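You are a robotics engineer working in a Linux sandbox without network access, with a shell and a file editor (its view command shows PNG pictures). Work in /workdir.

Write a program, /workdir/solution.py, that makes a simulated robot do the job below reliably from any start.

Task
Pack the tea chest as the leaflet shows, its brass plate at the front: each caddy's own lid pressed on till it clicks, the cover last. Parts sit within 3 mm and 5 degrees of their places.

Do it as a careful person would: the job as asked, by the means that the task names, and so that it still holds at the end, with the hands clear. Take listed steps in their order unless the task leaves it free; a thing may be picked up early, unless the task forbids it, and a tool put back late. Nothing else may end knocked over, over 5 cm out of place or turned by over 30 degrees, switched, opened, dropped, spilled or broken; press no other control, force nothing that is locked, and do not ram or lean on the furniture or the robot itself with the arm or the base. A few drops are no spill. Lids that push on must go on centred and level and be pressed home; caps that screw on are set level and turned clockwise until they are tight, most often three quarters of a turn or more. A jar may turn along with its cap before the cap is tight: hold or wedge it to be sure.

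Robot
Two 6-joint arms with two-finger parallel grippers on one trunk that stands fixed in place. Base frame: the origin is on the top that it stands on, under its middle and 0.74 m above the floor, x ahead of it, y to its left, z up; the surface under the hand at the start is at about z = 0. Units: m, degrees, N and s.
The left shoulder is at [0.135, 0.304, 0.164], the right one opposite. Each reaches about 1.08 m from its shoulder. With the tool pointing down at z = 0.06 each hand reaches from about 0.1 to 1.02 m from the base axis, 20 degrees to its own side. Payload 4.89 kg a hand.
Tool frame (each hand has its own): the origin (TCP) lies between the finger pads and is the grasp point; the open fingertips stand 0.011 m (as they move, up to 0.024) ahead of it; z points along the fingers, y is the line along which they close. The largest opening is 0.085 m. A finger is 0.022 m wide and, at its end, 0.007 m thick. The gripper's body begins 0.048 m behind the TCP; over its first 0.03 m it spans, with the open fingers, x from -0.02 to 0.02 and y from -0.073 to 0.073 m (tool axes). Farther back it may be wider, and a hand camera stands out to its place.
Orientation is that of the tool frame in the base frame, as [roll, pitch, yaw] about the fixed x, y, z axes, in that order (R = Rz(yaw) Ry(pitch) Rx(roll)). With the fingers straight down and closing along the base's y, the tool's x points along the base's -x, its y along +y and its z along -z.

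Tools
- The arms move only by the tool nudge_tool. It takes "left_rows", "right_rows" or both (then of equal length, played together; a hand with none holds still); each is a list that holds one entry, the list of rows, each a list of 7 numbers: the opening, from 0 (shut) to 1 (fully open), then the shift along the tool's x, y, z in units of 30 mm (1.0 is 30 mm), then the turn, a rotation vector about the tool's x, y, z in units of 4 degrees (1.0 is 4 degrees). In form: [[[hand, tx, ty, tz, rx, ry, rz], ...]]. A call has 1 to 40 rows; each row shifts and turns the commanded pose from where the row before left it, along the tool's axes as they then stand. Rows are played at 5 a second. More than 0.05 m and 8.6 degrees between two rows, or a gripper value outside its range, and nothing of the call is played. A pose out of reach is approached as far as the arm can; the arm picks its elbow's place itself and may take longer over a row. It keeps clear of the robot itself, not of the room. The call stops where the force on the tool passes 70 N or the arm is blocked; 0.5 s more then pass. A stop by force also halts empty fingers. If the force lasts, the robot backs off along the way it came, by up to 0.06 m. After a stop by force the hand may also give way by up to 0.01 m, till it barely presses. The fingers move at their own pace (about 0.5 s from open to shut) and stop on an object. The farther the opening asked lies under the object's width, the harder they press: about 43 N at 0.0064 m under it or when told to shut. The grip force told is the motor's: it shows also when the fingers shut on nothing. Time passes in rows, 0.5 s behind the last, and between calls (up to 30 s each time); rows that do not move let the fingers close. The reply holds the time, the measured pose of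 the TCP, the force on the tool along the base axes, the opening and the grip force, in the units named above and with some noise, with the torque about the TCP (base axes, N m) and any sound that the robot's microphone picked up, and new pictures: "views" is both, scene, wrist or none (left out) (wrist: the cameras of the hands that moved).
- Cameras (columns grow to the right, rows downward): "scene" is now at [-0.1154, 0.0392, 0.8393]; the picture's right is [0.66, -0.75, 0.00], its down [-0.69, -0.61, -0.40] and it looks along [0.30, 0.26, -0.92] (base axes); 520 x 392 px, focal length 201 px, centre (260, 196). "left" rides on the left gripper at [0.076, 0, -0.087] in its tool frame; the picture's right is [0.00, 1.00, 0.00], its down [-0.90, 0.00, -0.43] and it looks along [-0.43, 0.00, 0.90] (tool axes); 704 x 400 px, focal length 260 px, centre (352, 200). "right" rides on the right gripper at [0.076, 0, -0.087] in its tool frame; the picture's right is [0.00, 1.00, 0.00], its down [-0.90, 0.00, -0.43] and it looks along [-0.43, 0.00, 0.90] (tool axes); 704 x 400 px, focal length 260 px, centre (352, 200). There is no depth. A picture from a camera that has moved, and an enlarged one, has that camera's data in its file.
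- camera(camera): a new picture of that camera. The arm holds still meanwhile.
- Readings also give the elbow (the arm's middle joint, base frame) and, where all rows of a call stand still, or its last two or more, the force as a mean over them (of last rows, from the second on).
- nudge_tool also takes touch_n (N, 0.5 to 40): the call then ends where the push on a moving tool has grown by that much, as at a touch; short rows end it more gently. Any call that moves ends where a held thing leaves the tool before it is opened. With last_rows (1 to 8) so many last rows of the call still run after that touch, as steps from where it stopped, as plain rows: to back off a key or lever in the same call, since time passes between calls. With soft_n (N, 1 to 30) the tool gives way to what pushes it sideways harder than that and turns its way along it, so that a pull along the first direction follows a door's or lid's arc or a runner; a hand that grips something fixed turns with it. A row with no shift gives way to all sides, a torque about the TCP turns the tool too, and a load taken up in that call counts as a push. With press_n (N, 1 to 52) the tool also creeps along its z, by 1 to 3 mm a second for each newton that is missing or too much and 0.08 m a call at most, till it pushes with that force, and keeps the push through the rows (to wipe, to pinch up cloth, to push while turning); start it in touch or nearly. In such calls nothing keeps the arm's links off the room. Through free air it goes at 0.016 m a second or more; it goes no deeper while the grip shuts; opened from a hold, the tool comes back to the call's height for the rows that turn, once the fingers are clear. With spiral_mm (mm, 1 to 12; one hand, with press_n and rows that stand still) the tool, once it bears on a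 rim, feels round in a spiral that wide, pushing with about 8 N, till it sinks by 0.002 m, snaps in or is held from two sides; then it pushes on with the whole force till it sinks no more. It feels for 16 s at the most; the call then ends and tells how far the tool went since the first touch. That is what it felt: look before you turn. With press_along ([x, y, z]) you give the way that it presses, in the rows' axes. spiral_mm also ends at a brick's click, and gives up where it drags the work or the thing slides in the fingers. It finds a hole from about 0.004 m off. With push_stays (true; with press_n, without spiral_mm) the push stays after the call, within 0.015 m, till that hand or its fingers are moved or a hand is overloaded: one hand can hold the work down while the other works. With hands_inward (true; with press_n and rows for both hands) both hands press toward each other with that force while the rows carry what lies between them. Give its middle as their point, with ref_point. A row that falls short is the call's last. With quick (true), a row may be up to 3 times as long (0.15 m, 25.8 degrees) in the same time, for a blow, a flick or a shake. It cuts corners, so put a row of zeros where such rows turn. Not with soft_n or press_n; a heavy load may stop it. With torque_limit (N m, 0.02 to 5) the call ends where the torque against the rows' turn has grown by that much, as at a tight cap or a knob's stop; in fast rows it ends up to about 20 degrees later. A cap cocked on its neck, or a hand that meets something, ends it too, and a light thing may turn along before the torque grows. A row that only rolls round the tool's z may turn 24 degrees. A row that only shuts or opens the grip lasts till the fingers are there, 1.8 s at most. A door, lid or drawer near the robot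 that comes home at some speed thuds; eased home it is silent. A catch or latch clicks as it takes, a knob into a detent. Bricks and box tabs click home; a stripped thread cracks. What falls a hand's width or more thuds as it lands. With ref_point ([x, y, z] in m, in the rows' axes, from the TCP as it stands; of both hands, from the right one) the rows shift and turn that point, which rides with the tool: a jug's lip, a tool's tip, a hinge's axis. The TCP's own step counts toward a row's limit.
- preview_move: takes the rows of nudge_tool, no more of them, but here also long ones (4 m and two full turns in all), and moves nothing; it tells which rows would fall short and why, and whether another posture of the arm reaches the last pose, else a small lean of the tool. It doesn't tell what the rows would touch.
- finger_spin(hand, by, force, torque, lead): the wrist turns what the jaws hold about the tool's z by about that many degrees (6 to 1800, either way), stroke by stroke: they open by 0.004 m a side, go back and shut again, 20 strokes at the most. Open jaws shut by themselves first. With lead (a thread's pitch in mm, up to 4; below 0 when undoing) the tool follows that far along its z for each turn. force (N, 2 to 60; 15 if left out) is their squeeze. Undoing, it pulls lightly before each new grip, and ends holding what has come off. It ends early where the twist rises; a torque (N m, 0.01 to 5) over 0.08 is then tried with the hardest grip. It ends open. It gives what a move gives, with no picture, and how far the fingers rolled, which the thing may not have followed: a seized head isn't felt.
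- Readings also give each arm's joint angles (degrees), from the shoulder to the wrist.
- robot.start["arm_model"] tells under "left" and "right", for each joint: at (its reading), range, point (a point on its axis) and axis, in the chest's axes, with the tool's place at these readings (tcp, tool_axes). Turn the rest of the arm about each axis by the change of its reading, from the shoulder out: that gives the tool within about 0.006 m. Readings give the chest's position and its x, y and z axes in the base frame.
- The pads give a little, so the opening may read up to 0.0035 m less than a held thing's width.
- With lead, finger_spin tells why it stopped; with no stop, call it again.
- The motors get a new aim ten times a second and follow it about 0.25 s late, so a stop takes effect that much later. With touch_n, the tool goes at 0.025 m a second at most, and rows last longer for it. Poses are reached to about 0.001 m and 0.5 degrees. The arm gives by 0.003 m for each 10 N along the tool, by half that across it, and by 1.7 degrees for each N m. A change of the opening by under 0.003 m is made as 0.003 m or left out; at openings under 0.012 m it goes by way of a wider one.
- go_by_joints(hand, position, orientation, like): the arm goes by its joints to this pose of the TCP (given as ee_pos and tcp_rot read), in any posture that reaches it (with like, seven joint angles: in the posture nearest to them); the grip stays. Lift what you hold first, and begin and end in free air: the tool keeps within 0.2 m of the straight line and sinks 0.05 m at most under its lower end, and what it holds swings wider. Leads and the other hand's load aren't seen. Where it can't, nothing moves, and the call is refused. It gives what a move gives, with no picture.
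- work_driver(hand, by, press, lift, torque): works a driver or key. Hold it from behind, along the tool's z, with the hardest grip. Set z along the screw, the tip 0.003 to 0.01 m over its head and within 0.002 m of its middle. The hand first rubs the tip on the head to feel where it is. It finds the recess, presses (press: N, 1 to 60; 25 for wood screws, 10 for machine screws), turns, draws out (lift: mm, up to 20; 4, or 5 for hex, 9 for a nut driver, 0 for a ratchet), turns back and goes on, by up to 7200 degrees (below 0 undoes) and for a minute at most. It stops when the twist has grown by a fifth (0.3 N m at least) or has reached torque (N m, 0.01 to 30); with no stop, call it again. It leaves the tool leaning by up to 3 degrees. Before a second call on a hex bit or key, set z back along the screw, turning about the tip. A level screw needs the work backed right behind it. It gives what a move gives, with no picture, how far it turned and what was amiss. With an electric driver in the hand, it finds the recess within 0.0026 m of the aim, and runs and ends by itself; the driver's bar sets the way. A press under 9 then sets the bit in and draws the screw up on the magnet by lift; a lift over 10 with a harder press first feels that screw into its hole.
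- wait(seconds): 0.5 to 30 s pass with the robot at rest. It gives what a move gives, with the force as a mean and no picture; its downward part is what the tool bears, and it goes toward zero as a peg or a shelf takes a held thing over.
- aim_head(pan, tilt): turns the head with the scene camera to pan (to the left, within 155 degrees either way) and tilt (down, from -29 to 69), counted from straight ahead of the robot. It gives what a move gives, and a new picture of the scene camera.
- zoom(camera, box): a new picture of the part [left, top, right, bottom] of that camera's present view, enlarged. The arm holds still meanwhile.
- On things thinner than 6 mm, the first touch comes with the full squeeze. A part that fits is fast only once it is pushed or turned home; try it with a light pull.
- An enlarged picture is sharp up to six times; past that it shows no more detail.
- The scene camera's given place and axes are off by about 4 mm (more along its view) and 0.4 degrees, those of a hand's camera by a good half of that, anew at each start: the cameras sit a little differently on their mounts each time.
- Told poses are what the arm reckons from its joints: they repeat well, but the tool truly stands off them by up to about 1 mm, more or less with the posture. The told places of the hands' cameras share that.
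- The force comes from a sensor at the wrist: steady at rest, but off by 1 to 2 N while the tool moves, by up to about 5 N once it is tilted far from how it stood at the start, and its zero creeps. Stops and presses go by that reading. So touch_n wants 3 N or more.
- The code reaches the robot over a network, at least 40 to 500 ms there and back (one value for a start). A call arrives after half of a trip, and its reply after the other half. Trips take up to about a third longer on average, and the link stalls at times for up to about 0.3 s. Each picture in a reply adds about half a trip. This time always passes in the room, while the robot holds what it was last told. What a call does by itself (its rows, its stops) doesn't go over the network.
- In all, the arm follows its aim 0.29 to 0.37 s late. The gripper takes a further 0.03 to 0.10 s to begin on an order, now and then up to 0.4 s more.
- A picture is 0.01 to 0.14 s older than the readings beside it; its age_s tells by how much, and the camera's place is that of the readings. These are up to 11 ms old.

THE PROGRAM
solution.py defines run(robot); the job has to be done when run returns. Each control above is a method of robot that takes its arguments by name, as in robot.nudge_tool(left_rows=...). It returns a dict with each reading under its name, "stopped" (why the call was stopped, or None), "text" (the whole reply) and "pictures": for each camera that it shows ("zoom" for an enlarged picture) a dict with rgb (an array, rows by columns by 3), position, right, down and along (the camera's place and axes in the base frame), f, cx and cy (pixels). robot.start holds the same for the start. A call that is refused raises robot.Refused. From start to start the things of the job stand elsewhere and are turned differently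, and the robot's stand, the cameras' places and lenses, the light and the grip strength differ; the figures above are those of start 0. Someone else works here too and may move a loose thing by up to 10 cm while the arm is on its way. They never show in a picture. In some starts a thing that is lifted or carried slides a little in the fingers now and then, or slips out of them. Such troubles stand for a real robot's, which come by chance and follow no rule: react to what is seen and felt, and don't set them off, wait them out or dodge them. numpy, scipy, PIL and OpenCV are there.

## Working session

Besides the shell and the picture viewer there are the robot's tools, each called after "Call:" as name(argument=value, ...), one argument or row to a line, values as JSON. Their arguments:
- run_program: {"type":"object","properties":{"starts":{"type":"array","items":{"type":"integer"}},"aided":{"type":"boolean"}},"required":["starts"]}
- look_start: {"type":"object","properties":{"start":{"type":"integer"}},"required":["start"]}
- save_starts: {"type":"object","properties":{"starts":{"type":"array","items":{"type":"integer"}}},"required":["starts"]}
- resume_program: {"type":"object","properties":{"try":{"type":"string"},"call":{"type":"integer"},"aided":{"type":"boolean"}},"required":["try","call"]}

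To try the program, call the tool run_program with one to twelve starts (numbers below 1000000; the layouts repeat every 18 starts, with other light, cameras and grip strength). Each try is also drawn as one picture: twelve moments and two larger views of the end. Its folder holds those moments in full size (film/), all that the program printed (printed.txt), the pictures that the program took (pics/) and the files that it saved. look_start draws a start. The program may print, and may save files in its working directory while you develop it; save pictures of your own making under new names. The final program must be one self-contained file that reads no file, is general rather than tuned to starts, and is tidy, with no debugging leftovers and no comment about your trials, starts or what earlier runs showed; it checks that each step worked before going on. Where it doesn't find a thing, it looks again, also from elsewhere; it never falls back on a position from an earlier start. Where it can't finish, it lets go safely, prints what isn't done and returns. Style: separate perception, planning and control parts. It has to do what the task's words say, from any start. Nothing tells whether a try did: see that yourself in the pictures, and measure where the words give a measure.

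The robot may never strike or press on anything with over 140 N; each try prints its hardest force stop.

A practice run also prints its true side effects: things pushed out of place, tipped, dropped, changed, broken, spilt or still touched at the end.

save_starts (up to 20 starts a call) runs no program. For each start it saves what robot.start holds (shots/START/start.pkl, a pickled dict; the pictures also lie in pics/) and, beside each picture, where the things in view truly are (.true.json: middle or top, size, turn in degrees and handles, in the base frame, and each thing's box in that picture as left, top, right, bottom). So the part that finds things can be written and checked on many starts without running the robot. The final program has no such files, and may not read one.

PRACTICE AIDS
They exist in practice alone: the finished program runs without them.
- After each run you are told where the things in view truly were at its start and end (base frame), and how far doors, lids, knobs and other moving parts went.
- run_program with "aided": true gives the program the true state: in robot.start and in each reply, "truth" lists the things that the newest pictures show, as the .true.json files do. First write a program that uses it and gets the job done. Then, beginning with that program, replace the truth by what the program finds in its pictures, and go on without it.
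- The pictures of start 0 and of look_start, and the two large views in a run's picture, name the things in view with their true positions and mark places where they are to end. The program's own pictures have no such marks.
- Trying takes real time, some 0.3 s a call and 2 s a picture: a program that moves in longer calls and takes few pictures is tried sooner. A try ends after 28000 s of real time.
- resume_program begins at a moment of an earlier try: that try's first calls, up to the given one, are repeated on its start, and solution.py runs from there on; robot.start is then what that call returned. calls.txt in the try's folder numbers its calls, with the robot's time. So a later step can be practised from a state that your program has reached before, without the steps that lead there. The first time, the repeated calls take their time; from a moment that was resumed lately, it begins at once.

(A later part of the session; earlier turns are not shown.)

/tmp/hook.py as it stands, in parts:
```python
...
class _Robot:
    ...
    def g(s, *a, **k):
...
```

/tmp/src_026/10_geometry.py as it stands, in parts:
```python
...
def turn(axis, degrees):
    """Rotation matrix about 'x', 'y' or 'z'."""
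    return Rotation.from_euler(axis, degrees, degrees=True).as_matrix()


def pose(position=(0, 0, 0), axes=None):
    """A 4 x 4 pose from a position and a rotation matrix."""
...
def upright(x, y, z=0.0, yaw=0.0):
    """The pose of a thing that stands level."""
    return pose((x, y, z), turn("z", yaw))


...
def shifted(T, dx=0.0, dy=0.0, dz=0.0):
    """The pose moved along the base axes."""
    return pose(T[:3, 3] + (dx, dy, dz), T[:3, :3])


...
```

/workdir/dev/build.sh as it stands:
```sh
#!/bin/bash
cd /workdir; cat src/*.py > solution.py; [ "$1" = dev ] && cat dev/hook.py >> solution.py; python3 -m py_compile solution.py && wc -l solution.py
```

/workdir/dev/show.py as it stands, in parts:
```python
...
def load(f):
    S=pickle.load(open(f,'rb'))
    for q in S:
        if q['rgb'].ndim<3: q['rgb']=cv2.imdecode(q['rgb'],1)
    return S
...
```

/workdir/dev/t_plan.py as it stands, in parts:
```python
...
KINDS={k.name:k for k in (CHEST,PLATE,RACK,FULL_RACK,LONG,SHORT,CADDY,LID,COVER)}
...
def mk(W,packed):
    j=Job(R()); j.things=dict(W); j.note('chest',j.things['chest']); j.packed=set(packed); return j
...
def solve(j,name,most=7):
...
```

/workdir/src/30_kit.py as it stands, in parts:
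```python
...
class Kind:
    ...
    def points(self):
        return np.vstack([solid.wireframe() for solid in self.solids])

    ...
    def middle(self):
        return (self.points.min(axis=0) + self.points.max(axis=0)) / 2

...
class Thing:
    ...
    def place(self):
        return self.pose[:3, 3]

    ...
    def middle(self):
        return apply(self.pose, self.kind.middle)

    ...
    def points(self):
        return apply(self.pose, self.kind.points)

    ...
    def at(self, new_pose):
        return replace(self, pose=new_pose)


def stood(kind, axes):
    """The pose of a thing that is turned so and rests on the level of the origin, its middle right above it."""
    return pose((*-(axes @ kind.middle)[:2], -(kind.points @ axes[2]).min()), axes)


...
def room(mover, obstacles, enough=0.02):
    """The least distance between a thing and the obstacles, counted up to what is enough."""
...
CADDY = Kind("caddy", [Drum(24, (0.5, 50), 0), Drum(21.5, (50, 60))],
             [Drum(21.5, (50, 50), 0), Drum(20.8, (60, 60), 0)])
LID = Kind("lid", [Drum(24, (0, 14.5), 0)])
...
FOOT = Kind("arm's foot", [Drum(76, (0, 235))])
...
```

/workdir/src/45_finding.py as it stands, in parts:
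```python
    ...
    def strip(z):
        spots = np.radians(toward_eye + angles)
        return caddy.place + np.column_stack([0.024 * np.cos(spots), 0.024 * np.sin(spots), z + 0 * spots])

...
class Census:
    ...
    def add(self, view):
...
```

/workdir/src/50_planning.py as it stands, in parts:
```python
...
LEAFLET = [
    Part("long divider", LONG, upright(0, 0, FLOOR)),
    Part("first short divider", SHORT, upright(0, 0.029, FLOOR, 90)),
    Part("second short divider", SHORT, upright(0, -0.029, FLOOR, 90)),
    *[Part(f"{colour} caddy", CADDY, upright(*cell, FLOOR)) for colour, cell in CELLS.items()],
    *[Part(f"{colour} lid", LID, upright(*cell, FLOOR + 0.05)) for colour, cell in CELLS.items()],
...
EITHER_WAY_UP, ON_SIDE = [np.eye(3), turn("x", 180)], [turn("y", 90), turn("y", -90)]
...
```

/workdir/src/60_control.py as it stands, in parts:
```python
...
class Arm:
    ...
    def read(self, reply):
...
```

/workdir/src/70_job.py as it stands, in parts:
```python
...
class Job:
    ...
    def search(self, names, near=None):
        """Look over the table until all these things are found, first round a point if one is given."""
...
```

```bash
cd /workdir/dev; cat > t_slips.py <<'E'
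import re,glob,collections
N=collections.Counter(); D=collections.Counter(); per={}
for d in sorted(glob.glob('/workdir/runs/0[4-9]*')):
    try: T=open(d+'/log.txt').read()
    except: continue
    if 'DROP' in T or int(d.split('/')[-1][:3])<47: continue
    cur=None; plan=None; seq=[]
    for l in T.split('\n'):
        m=re.search(r'-> \w+ pick \([-\d.]+,[-\d.]+,([-\d.]+).* w ([\d.]+)',l)
        if m and plan is None: plan=(float(m[1]),float(m[2]))
        m=re.search(r'\] grasp (.*)',l)
        if m: name=m[1].strip(); g=plan; plan=None
        if re.search(r'\]   gap ',l) and g:
            k=name.split()[-1]; cur=(k,g[1],('deep' if g[0]<60 else 'top') if k=='caddy' else ''); N[cur]+=1; seq.append('.')
        if 'stopped stopped' in l and 'held thing left' in l and cur: D[cur]+=1; seq[-1]={'caddy':'C','lid':'L','divider':'D','cover':'V'}[cur[0]]; cur=None
    per[d.split('/')[-1]]=''.join(seq)
for k in sorted(N): print(k,N[k],D[k],f"{D[k]/N[k]:.3f}")
print(len(per),collections.Counter(sum(c!='.' for c in s) for s in per.values()))
for r,s in per.items():
    if sum(c!='.' for c in s)>=1: print(r,s)
E
python3 t_slips.py | cut -c1-120
```

```text
('caddy', 0.043, 'top') 387 12 0.031
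('caddy', 0.048, 'deep') 11 2 0.182
('caddy', 0.048, 'top') 14 0 0.000
('caddy', 0.06, 'deep') 2 0 0.000
('cover', 0.022, '') 64 2 0.031
('divider', 0.004, '') 196 7 0.036
('divider', 0.044, '') 1 0 0.000
('lid', 0.048, '') 408 0 0.000
67 Counter({0: 54, 1: 7, 2: 4, 4: 2})
049_start106 D.................
049_start111 ...C...............
049_start90 .......C
057_start175 .D....C...C...C........
061_start1014 .D.................
062_start1014 .....C...............
065_start1039 .D.....CC.............V.
065_start1042 .D...................
065_start1045 ...............V.
065_start1047 .......C.C...
065_start1048 ....C.C..............
065_start1049 .D.D................
066_start1047 ..C.C...
```

```bash
cd /workdir/dev; cat > t_roll.py <<'E'
import os; os.environ['OMP_NUM_THREADS']='1'
from t_plan import *
import multiprocessing as mp
if not os.path.exists('worlds.pkl'):
    WS=[]
    for d in sorted(glob.glob('/workdir/runs/05[67]_*')+glob.glob('/workdir/runs/06[25]_*')):
        if not os.path.exists(d+'/log.pkl'): continue
        seen=set()
        for q in pickle.load(open(d+'/log.pkl','rb')):
            W=q['things']
            if 'long divider' not in W: continue
            packed=[p.name for p in LEAFLET if norm((W['chest'][1]@p.seat)[:3,3]-W[p.name][1][:3,3])<.005]
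            k=len(packed)
            if k in seen or k>=16 or packed!=[p.name for p in LEAFLET[:k]]: continue
            if all(Thing(KINDS[a],b).stands and b[2,3]<.06 for a,b in W.values()): seen.add(k); WS.append((d.split('/')[-1],k,W))
    pickle.dump(WS,open('worlds.pkl','wb'))
WS=pickle.load(open('worlds.pkl','rb'))
def case(n):
    g=np.random.default_rng(n); kind=CADDY if n%4 else LID
    C=[w for w in WS if LEAFLET[w[1]].kind is kind]; run,k,W=C[g.integers(len(C))]
    W={n_:Thing(KINDS[a],b) for n_,(a,b) in W.items()}; name=LEAFLET[k].name
    obs=[t for n_,t in W.items() if n_!=name]+[Thing(FOOT,upright(.06,y)) for y in (.42,-.42)]
    free=lambda t: room(t,obs)>0.0003 and t.points[:,0].max()<W['chest'].place[0]+.215 and t.middle[0]>0
    while True:
        a=g.random()**2; p=(1-a)*W[name].place[:2]+a*W['chest'].place[:2]+g.normal(0,.04,2); yaw=g.uniform(0,360)
        axes=turn('x',90)@turn('z',g.uniform(0,360)) if kind is CADDY else EITHER_WAY_UP[g.integers(2)]
        t=Thing(kind,upright(*p,0,yaw)@stood(kind,axes))
        if free(t): break
    way=turn('z',yaw)[:,0]
    for _ in range(int(g.exponential(100))):
        u=t.at(shifted(t.pose,*way*.001))
        if free(u): t=u; continue
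        us=[u for u in (t.at(pose(t.middle+way*.0006)@pose(axes=turn('z',s))@pose(-t.middle)@t.pose) for s in (2,-2)) if free(u)]
        if not us: break
        t=us[0]
    W[name]=t
    return run,k,name,W,obs
def go(n):
    run,k,name,W,obs=case(n); t0=time.time()
    out=solve(mk(W,[p.name for p in LEAFLET[:k]]),name,9)
    return n,run,name,np.round(W[name].middle[:2]*1000),round(room(W[name],obs)*1000),out,round(time.time()-t0)
if __name__=='__main__':
    R=[]
    with mp.Pool(2) as P_:
        for r in P_.imap_unordered(go,eval(sys.argv[1])):
            R.append(r)
            if r[5][-1]!='SEAT' or '-a' in sys.argv: print(*r[:5],' | '.join(x[:28] for x in r[5])[:150],r[6],flush=True)
    import collections; print(len(R),collections.Counter(len(r[5]) if r[5][-1]=='SEAT' else 'stuck' for r in R),'touching',sum(r[4]<3 for r in R))
E
timeout 560 python3 t_roll.py 'range(12)' -a 2>&1 | cut -c1-230
```

```text
0 065_start1044 white lid [429. 183.] 20 tab l:w48 0/-0y2>28/-53y56 r | SEAT 10
1 062_start1021 green caddy [275. 277.] 1 tab l:w60 -0/-0y28>0/0y-0  | tab l:w48 0/0y-90>-45/0y-90  | SEAT 13
3 065_start1044 green caddy [274. 155.] 8 tab l:w48 -0/6y-56>-45/-0y-9 | SEAT 19
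2 065_start1044 white caddy [151. -25.] 20 tab l:w48 -0/-7y-54>45/-0y90 | SEAT 29
4 065_start1041 green lid [457. -65.] 0 tab l:w48 -0/0y8>-28/-53y-56 | SEAT 10
5 065_start1039 red caddy [164. 298.] 0 tab r:w60 5/-0y-6>-0/-0y-0  | tab r:w48 -0/0y-90>-45/0y90  | SEAT 27
6 062_start1014 red caddy [  20. -106.] 20 tab r:w48 -0/0y25>-45/-0y90  | SEAT 36
8 065_start1040 black lid [512. 158.] 0 SEAT 0
7 065_start1048 red caddy [ 167. -305.] 20 tab l:w48 -0/-4y-102>38/21y8 | SEAT 15
9 057_start179 yellow caddy [ 222. -109.] 1 tab r:w60 -7/-0y40>0/0y0  | tab r:w48 0/-0y-90>-45/-0y90 | SEAT 5
10 065_start1042 black caddy [  22. -147.] 20 tab r:w48 -0/4y95>-45/-0y90  | SEAT 8
11 057_start164 blue caddy [278. 254.] 0 tab l:w48 30/4y-37>45/0y90 r | SEAT 6
12 Counter({2: 8, 3: 3, 1: 1}) touching 6
```

```bash
cd /workdir && dev/build.sh && wc -l solution.py && awk 'length>120' solution.py | wc -l && python3 dev/unused.py | cut -c1-200; python3 -m pyflakes solution.py 2>/dev/null | head
```

```text
2670 solution.py
2670 solution.py
0
```

```bash
cd /workdir && cat src/70_job.py 2>/dev/null || ls src
```

```text
# ---------------------------------------------------------------- the job

SURVEY_HEIGHT = 0.36
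ABOVE_FINGERS = (138, 0, 566, 243)      # the part of a hand's picture that the fingers leave free
ATTEMPTS = 10       # at each step of the job
MOVES = 7           # of things in one attempt


@dataclass
class Move:
    """An arm's carry of a thing to a seat, which is given in the axes of a named base or of the table."""
    name: str
    arm: Arm
    carry: Carry
    base: str | None
    seat: np.ndarray
    onward: "Move" = None           # the other arm's move, if that one takes the thing over in the air
    in_hand: np.ndarray = None      # the thing's pose in the tool's axes, once it is held
    tries: int = 0


class Job:
    """What is known of the table, and the steps that pack the chest."""

    def __init__(self, robot):
        self.arms = [Arm(robot, "left"), Arm(robot, "right")]
        self.refused = robot.Refused
        self.things = {}
        self.astray = {}        # for each thing that is not where it was, the stations left to look from
        self.failed_picks = []  # where the fingertips were
        self.misses = 0         # grasps that have failed in a row
        self.move = None        # the one whose thing is in a hand
        self.labels_read = set()
        self.leaves = {}        # each caddy's pattern of tea leaves, as seen along with its label
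        self.packed = set()     # let go of in the chest
        self.home = set()       # and felt or heard to be right down
        self.unchecked = LIDS   # to be looked at again before the cover hides them

    # ------------------------------------------------------------ the arms

    def other(self, arm):
        return self.arms[arm is self.arms[0]]

    def arms_for(self, *points):
        """The arms that may work at these points, the better suited first.

        Once the cover is on the arms don't change over: a shoulder could sweep against its knob.
        """
        def trouble(arm):
            distances = [arm.reach.distance(point) for point in points]
            shooing = self.other(arm).station_clear_of(points) > max(self.other(arm).station, 1)
            return (sum(max(0.27 - d, d - 0.84, 0) for d in distances)
                    + 0.02 * (arm is not self.arm) + 0.04 * shooing + 0.3 * arm.holds())

        arms = [self.arm] if "cover" in self.packed else sorted(self.arms, key=trouble)
        return [arm for arm in arms if all(0.11 < arm.reach.distance(point) < 0.97 for point in points)]

    def take(self, arm, *points):
        """Make an arm the working one, with the other one out of its way."""
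        self.other(arm).park(self.other(arm).station_clear_of(points))
        arm.come_back()
        self.arm = arm

    def visit(self, arm, tools, most=12):
        """Fly to each of these poses that the arm can reach, giving up after so many that it cannot."""
        for tool in tools:
            if room(hand_at(tool, arm.WIDEST), self.obstacles(arm)) < 0.008 or any(
                    room(thing, arm.reach.body(tool)) < 0.003 for thing in self.others()):
                continue
            if not arm.holds():
                arm.opening = arm.WIDEST
            if arm.try_to_fly(tool):
                yield tool
            elif (most := most - 1) == 0:
                return

    def views_from_all_sides(self, arm, thing, yaw=0.0, detail=None, framing=CLOSE):
        """Pictures of a thing from ever new sides, none of them edge-on to the detail that matters."""
        taken = []
        fresh = (tool for tool in viewpoints(arm.reach, thing.middle, yaw, framing)
                 if all(abs(wrap(yaw_of(tool) - before)) > 55 for before in taken)
                 and not edge_on(apply(tool, HAND_CAMERA[:3, 3]), detail or thing))
        for tool in self.visit(arm, fresh):
            taken.append(yaw_of(tool))
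            yield arm.look_at(thing, detail or thing) if framing is CLOSE else arm.picture(ABOVE_FINGERS)

    def calibrate(self, arm):
        """Learn once how this arm's camera sits on its mount, from pictures of the chest."""
        chest = self.things["chest"]
        if arm.mount_error is not None or arm.reach.distance(chest.place) > 0.97:
            return
        self.take(arm, chest.place)
        views = list(islice(self.views_from_all_sides(arm, chest), 3))
        found = mount_error_from(views, chest, self.others("chest"))
        if found is None:
            self.lose("chest")
        arm.mount_error = found[0]
        self.note("chest", found[1])

    # ------------------------------------------------------------ knowing where things are

    def others(self, *names):
        return [thing for name, thing in self.things.items() if name not in names]

    def pose_of(self, name):
        return self.things[name].pose if name else np.eye(4)

    def obstacles(self, arm, but=None, points=()):
        """The things on the table, and the other arm's shoulder once it has made room at these points."""
        idle = self.other(arm)
        station = max(idle.station, idle.station_clear_of(points))
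        return self.others(but) + idle.reach.body(idle.reach.parked(station))

    def note(self, name, thing):
        """Keep a thing's new pose. What is packed moves with the chest, and a caddy with the lid that is on it."""
        if thing.kind is LID and name in self.home:
            caddy = self.things[caddy_for(name)]
            self.things[caddy_for(name)] = caddy.at(shifted(caddy.pose, *(thing.place - caddy.place)[:2]))
        if name == "chest":
            change = thing.pose @ inv(self.things[name].pose)
            for packed in self.packed:
                self.things[packed] = self.things[packed].at(change @ self.things[packed].pose)
            for arm in self.arms:
                arm.reach.backdrop = thing.place[0] + LEAFLETS_BEHIND_CHEST
        self.things[name] = thing
        for arm in self.arms:
            arm.travel_height = max(TRAVEL_HEIGHT, *(other.points[:, 2].max() + 0.045 for other in self.others()))

    def survey(self, spot, yaw):
        """A wide picture from high above a spot, in a list that is empty if no arm gets there."""
        tool = hand_pose((*spot, SURVEY_HEIGHT), yaw)
        for arm in self.arms_for(tool[:3, 3]):
            self.take(arm, tool[:3, 3])
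            for _ in self.visit(arm, [tool]):
                return [arm.picture(ABOVE_FINGERS)]
        return []

    def search(self, names, near=None):
        """Look over the table until all these things are found, first round a point if one is given."""
        stations = [] if near is None else [(near[:2], yaw) for yaw in (0, 70, -70)]
        census, found = Census(names, self.others(*names)), {}
        stations += [(spot, yaw) for yaw in (0, 70) for spot in SURVEY_SPOTS]
        for visited, (spot, yaw) in enumerate(stations):
            if len(found) == len(names) and (near is not None or visited >= MAIN_SPOTS):
                break
            for view in self.survey(spot, yaw):
                census.add(view)
            found = census.identify()
        for name, thing in found.items():
            before = self.things.setdefault(name, thing)
            turned = wrap(yaw_of(thing.pose) - yaw_of(before.pose), 180)
            self.note(name, thing.at(upright(*thing.place[:2], 0, yaw_of(before.pose) + turned)))
            self.labels_read.discard(name)
        if len(found) < len(names):
            raise Setback("not found: " + ", ".join(name for name in names if name not in found))

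    def mislay(self, name):
        """Note that a thing has to be looked for."""
        reaches = [arm.reach for arm in self.arms]
        self.astray.setdefault(name, search_stations(self.things[name], self.things["chest"], reaches))
        self.labels_read.discard(name)

    def lose(self, name):
        """Begin the step anew, for a thing is not where it was."""
        self.mislay(name)
        raise Setback(f"the {name} was not where it had been")

    def find_astray(self):
        """Find what has fallen or was moved, and also the neighbours that have gone with it."""
        for name in sorted(self.astray.keys() - self.packed, key=lambda name: (name != "chest", name)):
            if self.things[name].kind in (CHEST, FULL_RACK):
                self.search([name], self.things[name].place)
            else:
                missing = []
                if not any(self.locate(name, *station, missing) for station in self.astray[name]):
                    raise Setback(f"the {name} is nowhere to be seen")
                for neighbour in list(missing):
                    self.locate(neighbour, self.things[neighbour], 0, [])
            del self.astray[name]

    def locate(self, name, guess, yaw, missing):
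        """Look for a thing in any attitude round a guess, from afar and then from near; tell if it was found.

        The names of other things that the last pictures show to be out of place are left in missing.
        """
        for framing, aside, radius, convincing in ((WIDE, 0, 0.2, 1), (CLOSE, 0, 0.05, 0.72), (CLOSE, 45, 0.05, 0.65)):
            views = list(islice(self.views_of(guess, yaw + aside, framing=framing), 3))
            missing[:] = [other for other in self.loose_in(views) if other != name and not self.refit(views, other, 3)]
            guess = len(views) > 1 and find_anyhow(views, guess, paint_of(name), radius, self.others(name, *missing))
            if not guess:
                break
            if guess.support > convincing:
                self.note(name, guess)
                self.labels_read.discard(name)
                missing[:] = [other for other in missing if not self.refit(views, other, 3)]
                return True
        return False

    def loose_in(self, views):
        """The names of the loose, standing things that two of these pictures show."""
        return [name for name, thing in self.things.items() if name not in ("chest", "rack", *self.packed)
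                and thing.stands and sum(view.shows(thing.points).mean() > 0.8 for view in views) > 1]

    def refit(self, views, name, leeway, along=None, rise=0.0):
        """Bring a thing's pose up to date from pictures, and tell whether it was there.

        It may have moved so many mm across, along and upward.
        """
        thing = self.things[name]
        along = leeway if along is None else along
        loose = looseness(leeway, along, rise, yaw=0 if thing.kind in ROUND else leeway / 2)
        fitted = fit(views, thing, loose, self.others(name), thing.pose if thing.stands else pose(thing.middle))
        there = fitted is not None and fitted.support > LEAST_SUPPORT[thing.kind]
        if there:
            self.note(name, fitted)
        return there

    def views_of(self, thing, yaw=0.0, detail=None, framing=CLOSE, also=()):
        """Pictures of a thing from one side after another, by whichever arm can take them.

        None is edge-on to the detail that matters. An arm that can also work at further points goes first.
        """
        for arm in dict.fromkeys([*self.arms_for(thing.middle, *also), *self.arms_for(thing.middle)]):
            self.calibrate(arm)
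            self.take(arm, thing.middle)
            yield from self.views_from_all_sides(arm, thing, yaw, detail, framing)

    def find_front(self):
        """Turn the chest's own axes so that its brass plate is at their front."""
        for half_turn in (0, 180):
            self.note("chest", self.things["chest"].at(self.pose_of("chest") @ upright(0, 0, 0, half_turn)))
            plate = Thing(PLATE, self.pose_of("chest"))
            views = (view for aside in (-0.09, 0, 0.09)
                     for view in self.views_of(plate.at(plate.pose @ upright(0, aside)), yaw_of(plate.pose), plate))
            if any(shows_plate(view, self.things["chest"]) for view in islice(views, 2)):
                return
        self.mislay("chest")
        raise Setback("the brass plate was not seen")

    def sort_out_rack(self):
        """Tell the dividers in the rack apart."""
        for view in islice(self.views_of(self.things["rack"], yaw_of(self.pose_of("rack"))), 3):
            found = dividers_in_rack(view, self.others("rack"))
            if found:
                self.things.update(zip(("rack", *(part.name for part in LEAFLET[:3])), found))
                return
        self.lose("rack")

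    def examine(self, name):
        """Look closely at a standing thing: its place, its colour and a caddy's label."""
        thing, seen_from = self.things[name], []
        facing = yaw_of(thing.pose) if thing.kind in DIVIDERS else 0
        for earlier, view in enumerate(islice(self.views_of(thing, facing, also=[self.things["chest"].place]), 4)):
            if self.refit([view], name, 4):
                if thing.kind in ROUND and not seen_from:
                    self.check_colour(view, name)
                seen_from.append(unit(view.eye - self.things[name].place))
                if thing.kind is not CADDY or name in self.labels_read or self.read_label(view, name):
                    return
            elif earlier and not seen_from:
                break
        if not seen_from:
            self.lose(name)
        blank_side = np.degrees(np.arctan2(*np.sum(seen_from, axis=0)[1::-1]))
        self.things[name] = self.things[name].at(upright(*self.things[name].place, blank_side))

    def check_colour(self, view, name):
        thing = self.things[name]
        thing.misfits = (thing.misfits + colour_misfits(view, thing)) / 2
        loose = {key: other for key, other in self.things.items()
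                 if other.kind is thing.kind and key not in self.packed}
        self.things.update(renamed_by_paint(loose))
        self.labels_read -= {key for key in loose if self.things[key] is not loose[key]}
        if self.things[name] is not thing:
            raise Setback("that one has another colour")

    def read_label(self, view, name):
        caddy = self.things[name]
        yaw = label_yaw(view, caddy, self.others(name))
        if yaw is not None:
            self.things[name] = caddy.at(upright(*caddy.place, yaw))
            self.labels_read.add(name)
            self.leaves[name] = leaves_of(view, self.things[name])
        return yaw is not None

    # ------------------------------------------------------------ moving things

    def chooser(self, arm, name, points):
        return Chooser(arm.reach, self.obstacles(arm, name, points), self.failed_picks)

    def plan(self, name, base, seats, grips):
        """A move that takes a thing to one of these seats, or None."""
        thing, base_pose = self.things[name], self.pose_of(base)
        goals = [base_pose @ seat for seat in seats]
        points = [thing.middle, *(goal[:3, 3] for goal in goals[:1])]
        for arm in self.arms_for(*points):
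            chooser = self.chooser(arm, name, points)
            for carry in islice(chooser.carries(thing, goals, grips), 30):
< truncated lines 302-396 >
...t stands free, or of what is in its way."""
        name, thing = part.name, self.things[part.name]
        yield self.plan_to_seat(part)
        yield self.plan_twin_to_seat(part)
        if thing.kind in DIVIDERS:
            yield self.plan_stop(name, "rack", seats_in_rack(thing, self.things["rack"], self.others(name, "rack")))
        elif can_be_gripped(thing, self.others(name)):
            yield self.plan_to_table(name)
        if thing.kind is CADDY and not thing.stands and can_be_gripped(thing, self.others(name), BY_ENDS):
            yield self.plan_by_ends(name)
        space = working_space(thing)
        crowding = {key: room(other, [space]) for key, other in self.things.items()
                    if other.kind in (*ROUND, COVER) and key not in (name, *self.packed)}
        for neighbour in sorted(crowding, key=crowding.get):
            if crowding[neighbour] < 0.01:
                if self.things[neighbour].stands:
                    self.examine(neighbour)
                yield self.plan_to_table(neighbour, keep_off=[space])

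    def grasp(self, move):
        """Close the fingers on a thing, after a last look from just above it."""
        name, arm, grip = move.name, move.arm, move.carry.grip
        arm.opening = grip.opening
        self.failed_picks.append(grip.fingertips(self.things[name]))        # until it has worked
        near = backed_off(move.carry.pick, APPROACH)
        arm.fly(at_height(near, max(near[2, 3], 0.105)))
        thing = self.things[name]
        seen_edge_on = thing.kind in DIVIDERS and thing.stands
        if not self.refit([arm.look_at(thing)], name, 2, along=0.3 if seen_edge_on else None):
            self.lose(name)
        move.carry = replace(move.carry, thing=self.things[name])
        near = backed_off(move.carry.pick, APPROACH)
        try:
            arm.go(at_height(near, arm.aim[2, 3]))
            arm.go(near, touch_n=6)
            arm.close_on(move.carry.pick, grip)
        except Setback:
            self.misses += 1
            self.mislay(name)
            arm.let_go(grip.opening)
            raise
        self.misses = 0
        self.failed_picks.pop()
        move.in_hand = centred_between_fingers(inv(arm.tool) @ self.pose_of(name) @ grip.righting, grip)
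        self.move = move

    def fetch(self, part):
        """Take a part in hand for its seat or, if no arm can carry it there, begin a detour."""
        if not self.things[part.name].stands:
            self.mislay(part.name)
        self.find_astray()
        if self.things[part.name].stands:
            while part.kind is COVER and self.unchecked:
                self.check_seated(self.unchecked[0])
                self.unchecked = self.unchecked[1:]
            self.examine(part.name)
        elif self.misses > 2 and self.nudge_free(part.name, (0.045, 0.03)):
            return
        move = next(filter(None, self.options(part)), None)
        if move:
            self.grasp(move)
        elif not self.nudge_free(part.name, (0.015, 0.03, 0.045)):
            self.mislay(part.name)
            raise Setback("no arm can carry it")

    def nudge_free(self, name, distances):
        """Push a divider out of a corner, by the first of these distances that will do; tell whether an arm could."""
        divider = self.things[name]
        for arm in self.arms_for(divider.middle) if divider.kind in DIVIDERS else ():
            for start, end in islice(self.chooser(arm, name, [divider.middle]).nudges(divider, distances), 12):
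                self.take(arm, divider.middle)
                if arm.try_to_fly(at_height(start, 0.12)):
                    self.misses = 0
                    self.mislay(name)
                    nudge(arm, start, end)
                    arm.rise()
                    return True
        return False

    def goal(self):
        return self.pose_of(self.move.base) @ self.move.seat

    def measure_load(self, *also_shown):
        """See how the load sits in the hand, and give the picture."""
        move, arm = self.move, self.move.arm
        thing = self.things[move.name].at(arm.tool @ move.in_hand)
        view = arm.look_at(thing, *also_shown)
        held = fit_held(view, thing, arm.tool)
        if held is None:
            raise Setback(f"the {move.name} was not seen in the hand")
        self.things[move.name], move.in_hand = held, inv(arm.tool) @ held.pose
        return view

    def hand_over(self):
        """Pass the load to the other hand, in free air."""
        move, onward = self.move, self.move.onward
        giver, taker, grip = move.arm, onward.arm, onward.carry.grip
        giver.rise(move.carry.height)
        self.take(giver, MEETING_POINT)
        giver.fly(move.carry.drop, move.carry.height)
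        self.measure_load()
        pick = grip.pick(self.things[move.name])
        taker.come_back()
        taker.opening = grip.opening
        taker.fly(backed_off(pick, 2 * APPROACH))
        try:
            taker.go(backed_off(pick, APPROACH))
            taker.close_on(pick, grip)
        except Setback:
            taker.let_go(grip.opening, 2 * APPROACH)
            raise
        onward.in_hand = centred_between_fingers(inv(taker.tool) @ self.pose_of(move.name), grip)
        self.move = onward
        giver.let_go(move.carry.grip.release_opening, 2 * APPROACH)
        self.take(taker, MEETING_POINT)

    def bring_over(self):
        """Carry the load to where the camera sees both it and its goal, and measure both there."""
        move, goal = self.move, self.goal()
        arm, height = move.arm, move.carry.height
        arm.rise(height)
        self.take(arm, goal[:3, 3])
        above = at_height(goal @ move.carry.grip.tool, height + 0.015)
        ahead = shifted(above, *(-0.035 * unit(above[:2, 0])))
        if not any(arm.try_to_fly(tool, height) for tool in (ahead, above) if np.isfinite(arm.reach.strain(tool))):
            raise Setback("its goal is out of reach")
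        view = self.measure_load(self.things[move.base] if move.base else self.things[move.name].at(goal))
        base_seen = move.base and self.refit([view], move.base, 2, rise=0.7 * (move.base == "chest"))
        if not base_seen and move.base not in (None, "rack"):
            self.lose("chest")

    def set_down(self, goal, rims=()):
        """Lower the load to a goal and let go of it. Tell how far above the goal it came to rest."""
        move, arm = self.move, self.move.arm
        arm.go(at_height(goal @ inv(move.in_hand), min(arm.aim[2, 3], move.carry.height)))
        arm.sounds = ""
        height = Feeler(arm, self.things[move.name].kind, move.in_hand, goal).lower(rims)
        self.release(goal)
        return height

    def release(self, resting_pose):
        move, arm = self.move, self.move.arm
        self.note(move.name, self.things[move.name].at(resting_pose))
        self.move = None
        arm.follow(line(arm.aim, at_height(arm.aim, arm.tool[2, 3] - 0.0005)))
        arm.let_go(move.carry.grip.release_opening)

    def deliver(self):
        """Take the load to its goal. After two failures it is put down, to be gripped afresh."""
        move = self.move
        kind = move.carry.thing.kind
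        move.tries += 1
        if move.tries > 2:
            self.put_down()
        elif move.onward:
            self.hand_over()
        else:
            self.bring_over()
            height = self.set_down(self.goal(), {None: (), "rack": (BARS,)}.get(move.base, RIMS[kind]))
            if move.base not in (None, "rack"):
                self.packed.add(move.name)
                if move.arm.heard_click() or (kind is not LID and height < SEATED_WITHIN) or kind is CADDY:
                    self.home.add(move.name)

    def put_down(self):
        """Put the load back where it stood or, if it did not stand anywhere, on bare table."""
        move, arm = self.move, self.move.arm
        origin = move.carry.thing
        self.failed_picks.append(move.carry.grip.fingertips(origin))
        goal, rims = origin.pose, (BARS,) if origin.kind in DIVIDERS else ()
        if not origin.stands:
            seat = stood(origin.kind, FINGERS_DOWN @ move.in_hand[:3, :3])
            patch = next(self.bare_patches(move.name, [seat], [arm.reach]), None)
            goal, rims = at_height(goal, min(goal[2, 3], 0.05)) if patch is None else patch @ seat, ()
        self.take(arm, goal[:3, 3])
        arm.fly(at_height(goal @ inv(move.in_hand), move.carry.height), move.carry.height)
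        self.leave(goal, rims)
        self.mislay(move.name)

    def leave(self, goal, rims=()):
        """Set the load down, and let go of it even if it comes to rest short of its goal."""
        try:
            self.set_down(goal, rims)
        except Setback:
            if not (self.move and self.move.arm.holds()):
                raise
            self.release(self.move.arm.tool @ self.move.in_hand)

    def press_home(self, part):
        """Press a lid until it clicks, or push another part down until its top is where it belongs."""
        thing = self.things[part.name]
        top = apply(thing.pose, (0, 0, part.kind.points[:, 2].max()))
        for arm in self.arms_for(top):
            self.take(arm, top)
            for tool in pressing_poses(arm.reach, top, yaw_of(arm.tool))[:12]:
                lift = 0.02 if part.kind is LID else 0.035
                if arm.can_work_at(tool) and arm.try_to_fly(shifted(tool, dz=lift), tool[2, 3] + lift):
                    height = press_down(arm, tool, (15, 25, 35, 45, 52) if part.kind is LID else (10,))
                    arm.get_clear(backed_off(arm.aim, APPROACH))
                    if arm.heard_click() if part.kind is LID else height < SEATED_WITHIN:
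                        self.home.add(part.name)
                        return
                    self.unpack(part)
                    raise Setback("it did not go home")
        raise Setback("no arm can press it")

    def unpack(self, part):
        self.packed.discard(part.name)
        self.home.discard(part.name)
        self.mislay(part.name)

    def centre(self, part):
        """Set a caddy right in its cell, if an arm can get at it. One with a lid is shifted by that."""
        as_it_is_turned = (inv(self.pose_of("chest")) @ self.pose_of(part.name))[:3, :3]
        seat = pose(part.seat[:3, 3], as_it_is_turned) if part.kind is LID else part.seat
        move = self.plan(part.name, "chest", [seat], GRIPS[part.kind])
        if move:
            self.grasp(move)
            move.arm.rise(move.arm.aim[2, 3] + 0.003)
            self.leave(self.goal())

    def miss_from_seat(self, part):
        """By how many mm a packed part misses its seat (a caddy: or degrees, if more); None if it is not seen."""
        name = part.name
        for view in islice(self.views_of(self.things["chest"], 30, self.things[name]), 3):
            if part.kind is COVER or self.refit([view], "chest", 2, rise=0.7):
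                seat, askew = self.pose_of("chest") @ part.seat, 0
                self.things[name] = self.things[name].at(at_height(self.pose_of(name), seat[2, 3]))
                if self.refit([view], name, 1.5, along=0 if part.kind in DIVIDERS else None):
                    if part.kind is CADDY:
                        self.things[name] = turned_by_leaves(view, self.things[name], self.leaves[name])
                        askew = abs(wrap(yaw_of(self.pose_of(name)) - yaw_of(seat)))
                    return max(apart(self.pose_of(name), seat) / MM, askew)
        return None

    def check_seated(self, part):
        """Look at a packed part, and set it right or have it packed anew. A lid that has clicked stays on."""
        for tolerance in (1.8, 2.2, 2.6) if part.kind in ROUND else (2.6,):
            miss = self.miss_from_seat(part)
            if part.kind is LID if miss is None else miss < tolerance:
                return
            if miss is None or part.kind not in ROUND:
                self.unpack(part)
                break
            self.centre(part)
        raise Setback("it was not seen in its seat")

    # ------------------------------------------------------------ the whole job

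    def take_stock(self):
        names = ["chest", "rack", *(part.name for part in LEAFLET if part.kind not in DIVIDERS)]
        self.find_astray()
        unknown = [name for name in names if name not in self.things]
        if unknown:
            for arm in self.arms if "chest" in self.things else ():
                self.calibrate(arm)
            self.search(unknown)
        self.find_front()
        self.examine("cover")       # it may stand within a finger's width of the dividers
        self.sort_out_rack()

    def install(self, part):
        """Go on with a part from whatever state it is in, until it is seen in its seat."""
        for _ in range(MOVES):
            if not self.move and part.name not in self.packed:
                self.fetch(part)
            if self.move:
                self.find_astray()
                self.deliver()
        if part.name not in self.packed:
            raise Setback("it did not get to its seat")
        if part.name not in self.home:
            self.press_home(part)
        self.check_seated(part)

    def recover(self):
        """Bring the working hand up into free air, and note it if its load has slipped out."""
        move = self.move
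        if move and not move.arm.holds():
            slipped = move.arm.tool @ move.in_hand
            beneath = [place for place in (move.carry.thing.pose, self.goal())
                       if apart(place, slipped) < 0.01 and place[2, 3] < 0.1]
            self.things[move.name] = self.things[move.name].at([*beneath, upright(*slipped[:2, 3])][0])
            self.mislay(move.name)
            self.move, self.unchecked = None, LIDS
        for arm in self.arms:
            arm.rise(self.move.carry.height if self.move and arm is move.arm else None)

    def persist(self, title, step, *arguments):
        """Try a step until it works, and tell whether it did."""
        for _ in range(ATTEMPTS):
            try:
                self.recover()
                step(*arguments)
                return True
            except (Setback, self.refused) as setback:
                print(f"{title}: {setback}")
        return False

    def withdraw(self):
        if self.move:
            self.put_down()
        self.arm.opening = Arm.WIDEST
        self.arm.rise(0.3)

    def pack(self):
        """Follow the leaflet step by step."""
        steps = list(LEAFLET)
        if self.persist("taking stock", self.take_stock):
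            while steps and self.persist(steps[0].name, self.install, steps[0]):
                del steps[0]
        self.persist("withdrawing", self.withdraw)
        if steps:
            print("Not done:", ", ".join(part.name for part in steps))
        else:
            print("The tea chest is packed.")


def run(robot):
    Job(robot).pack()
```

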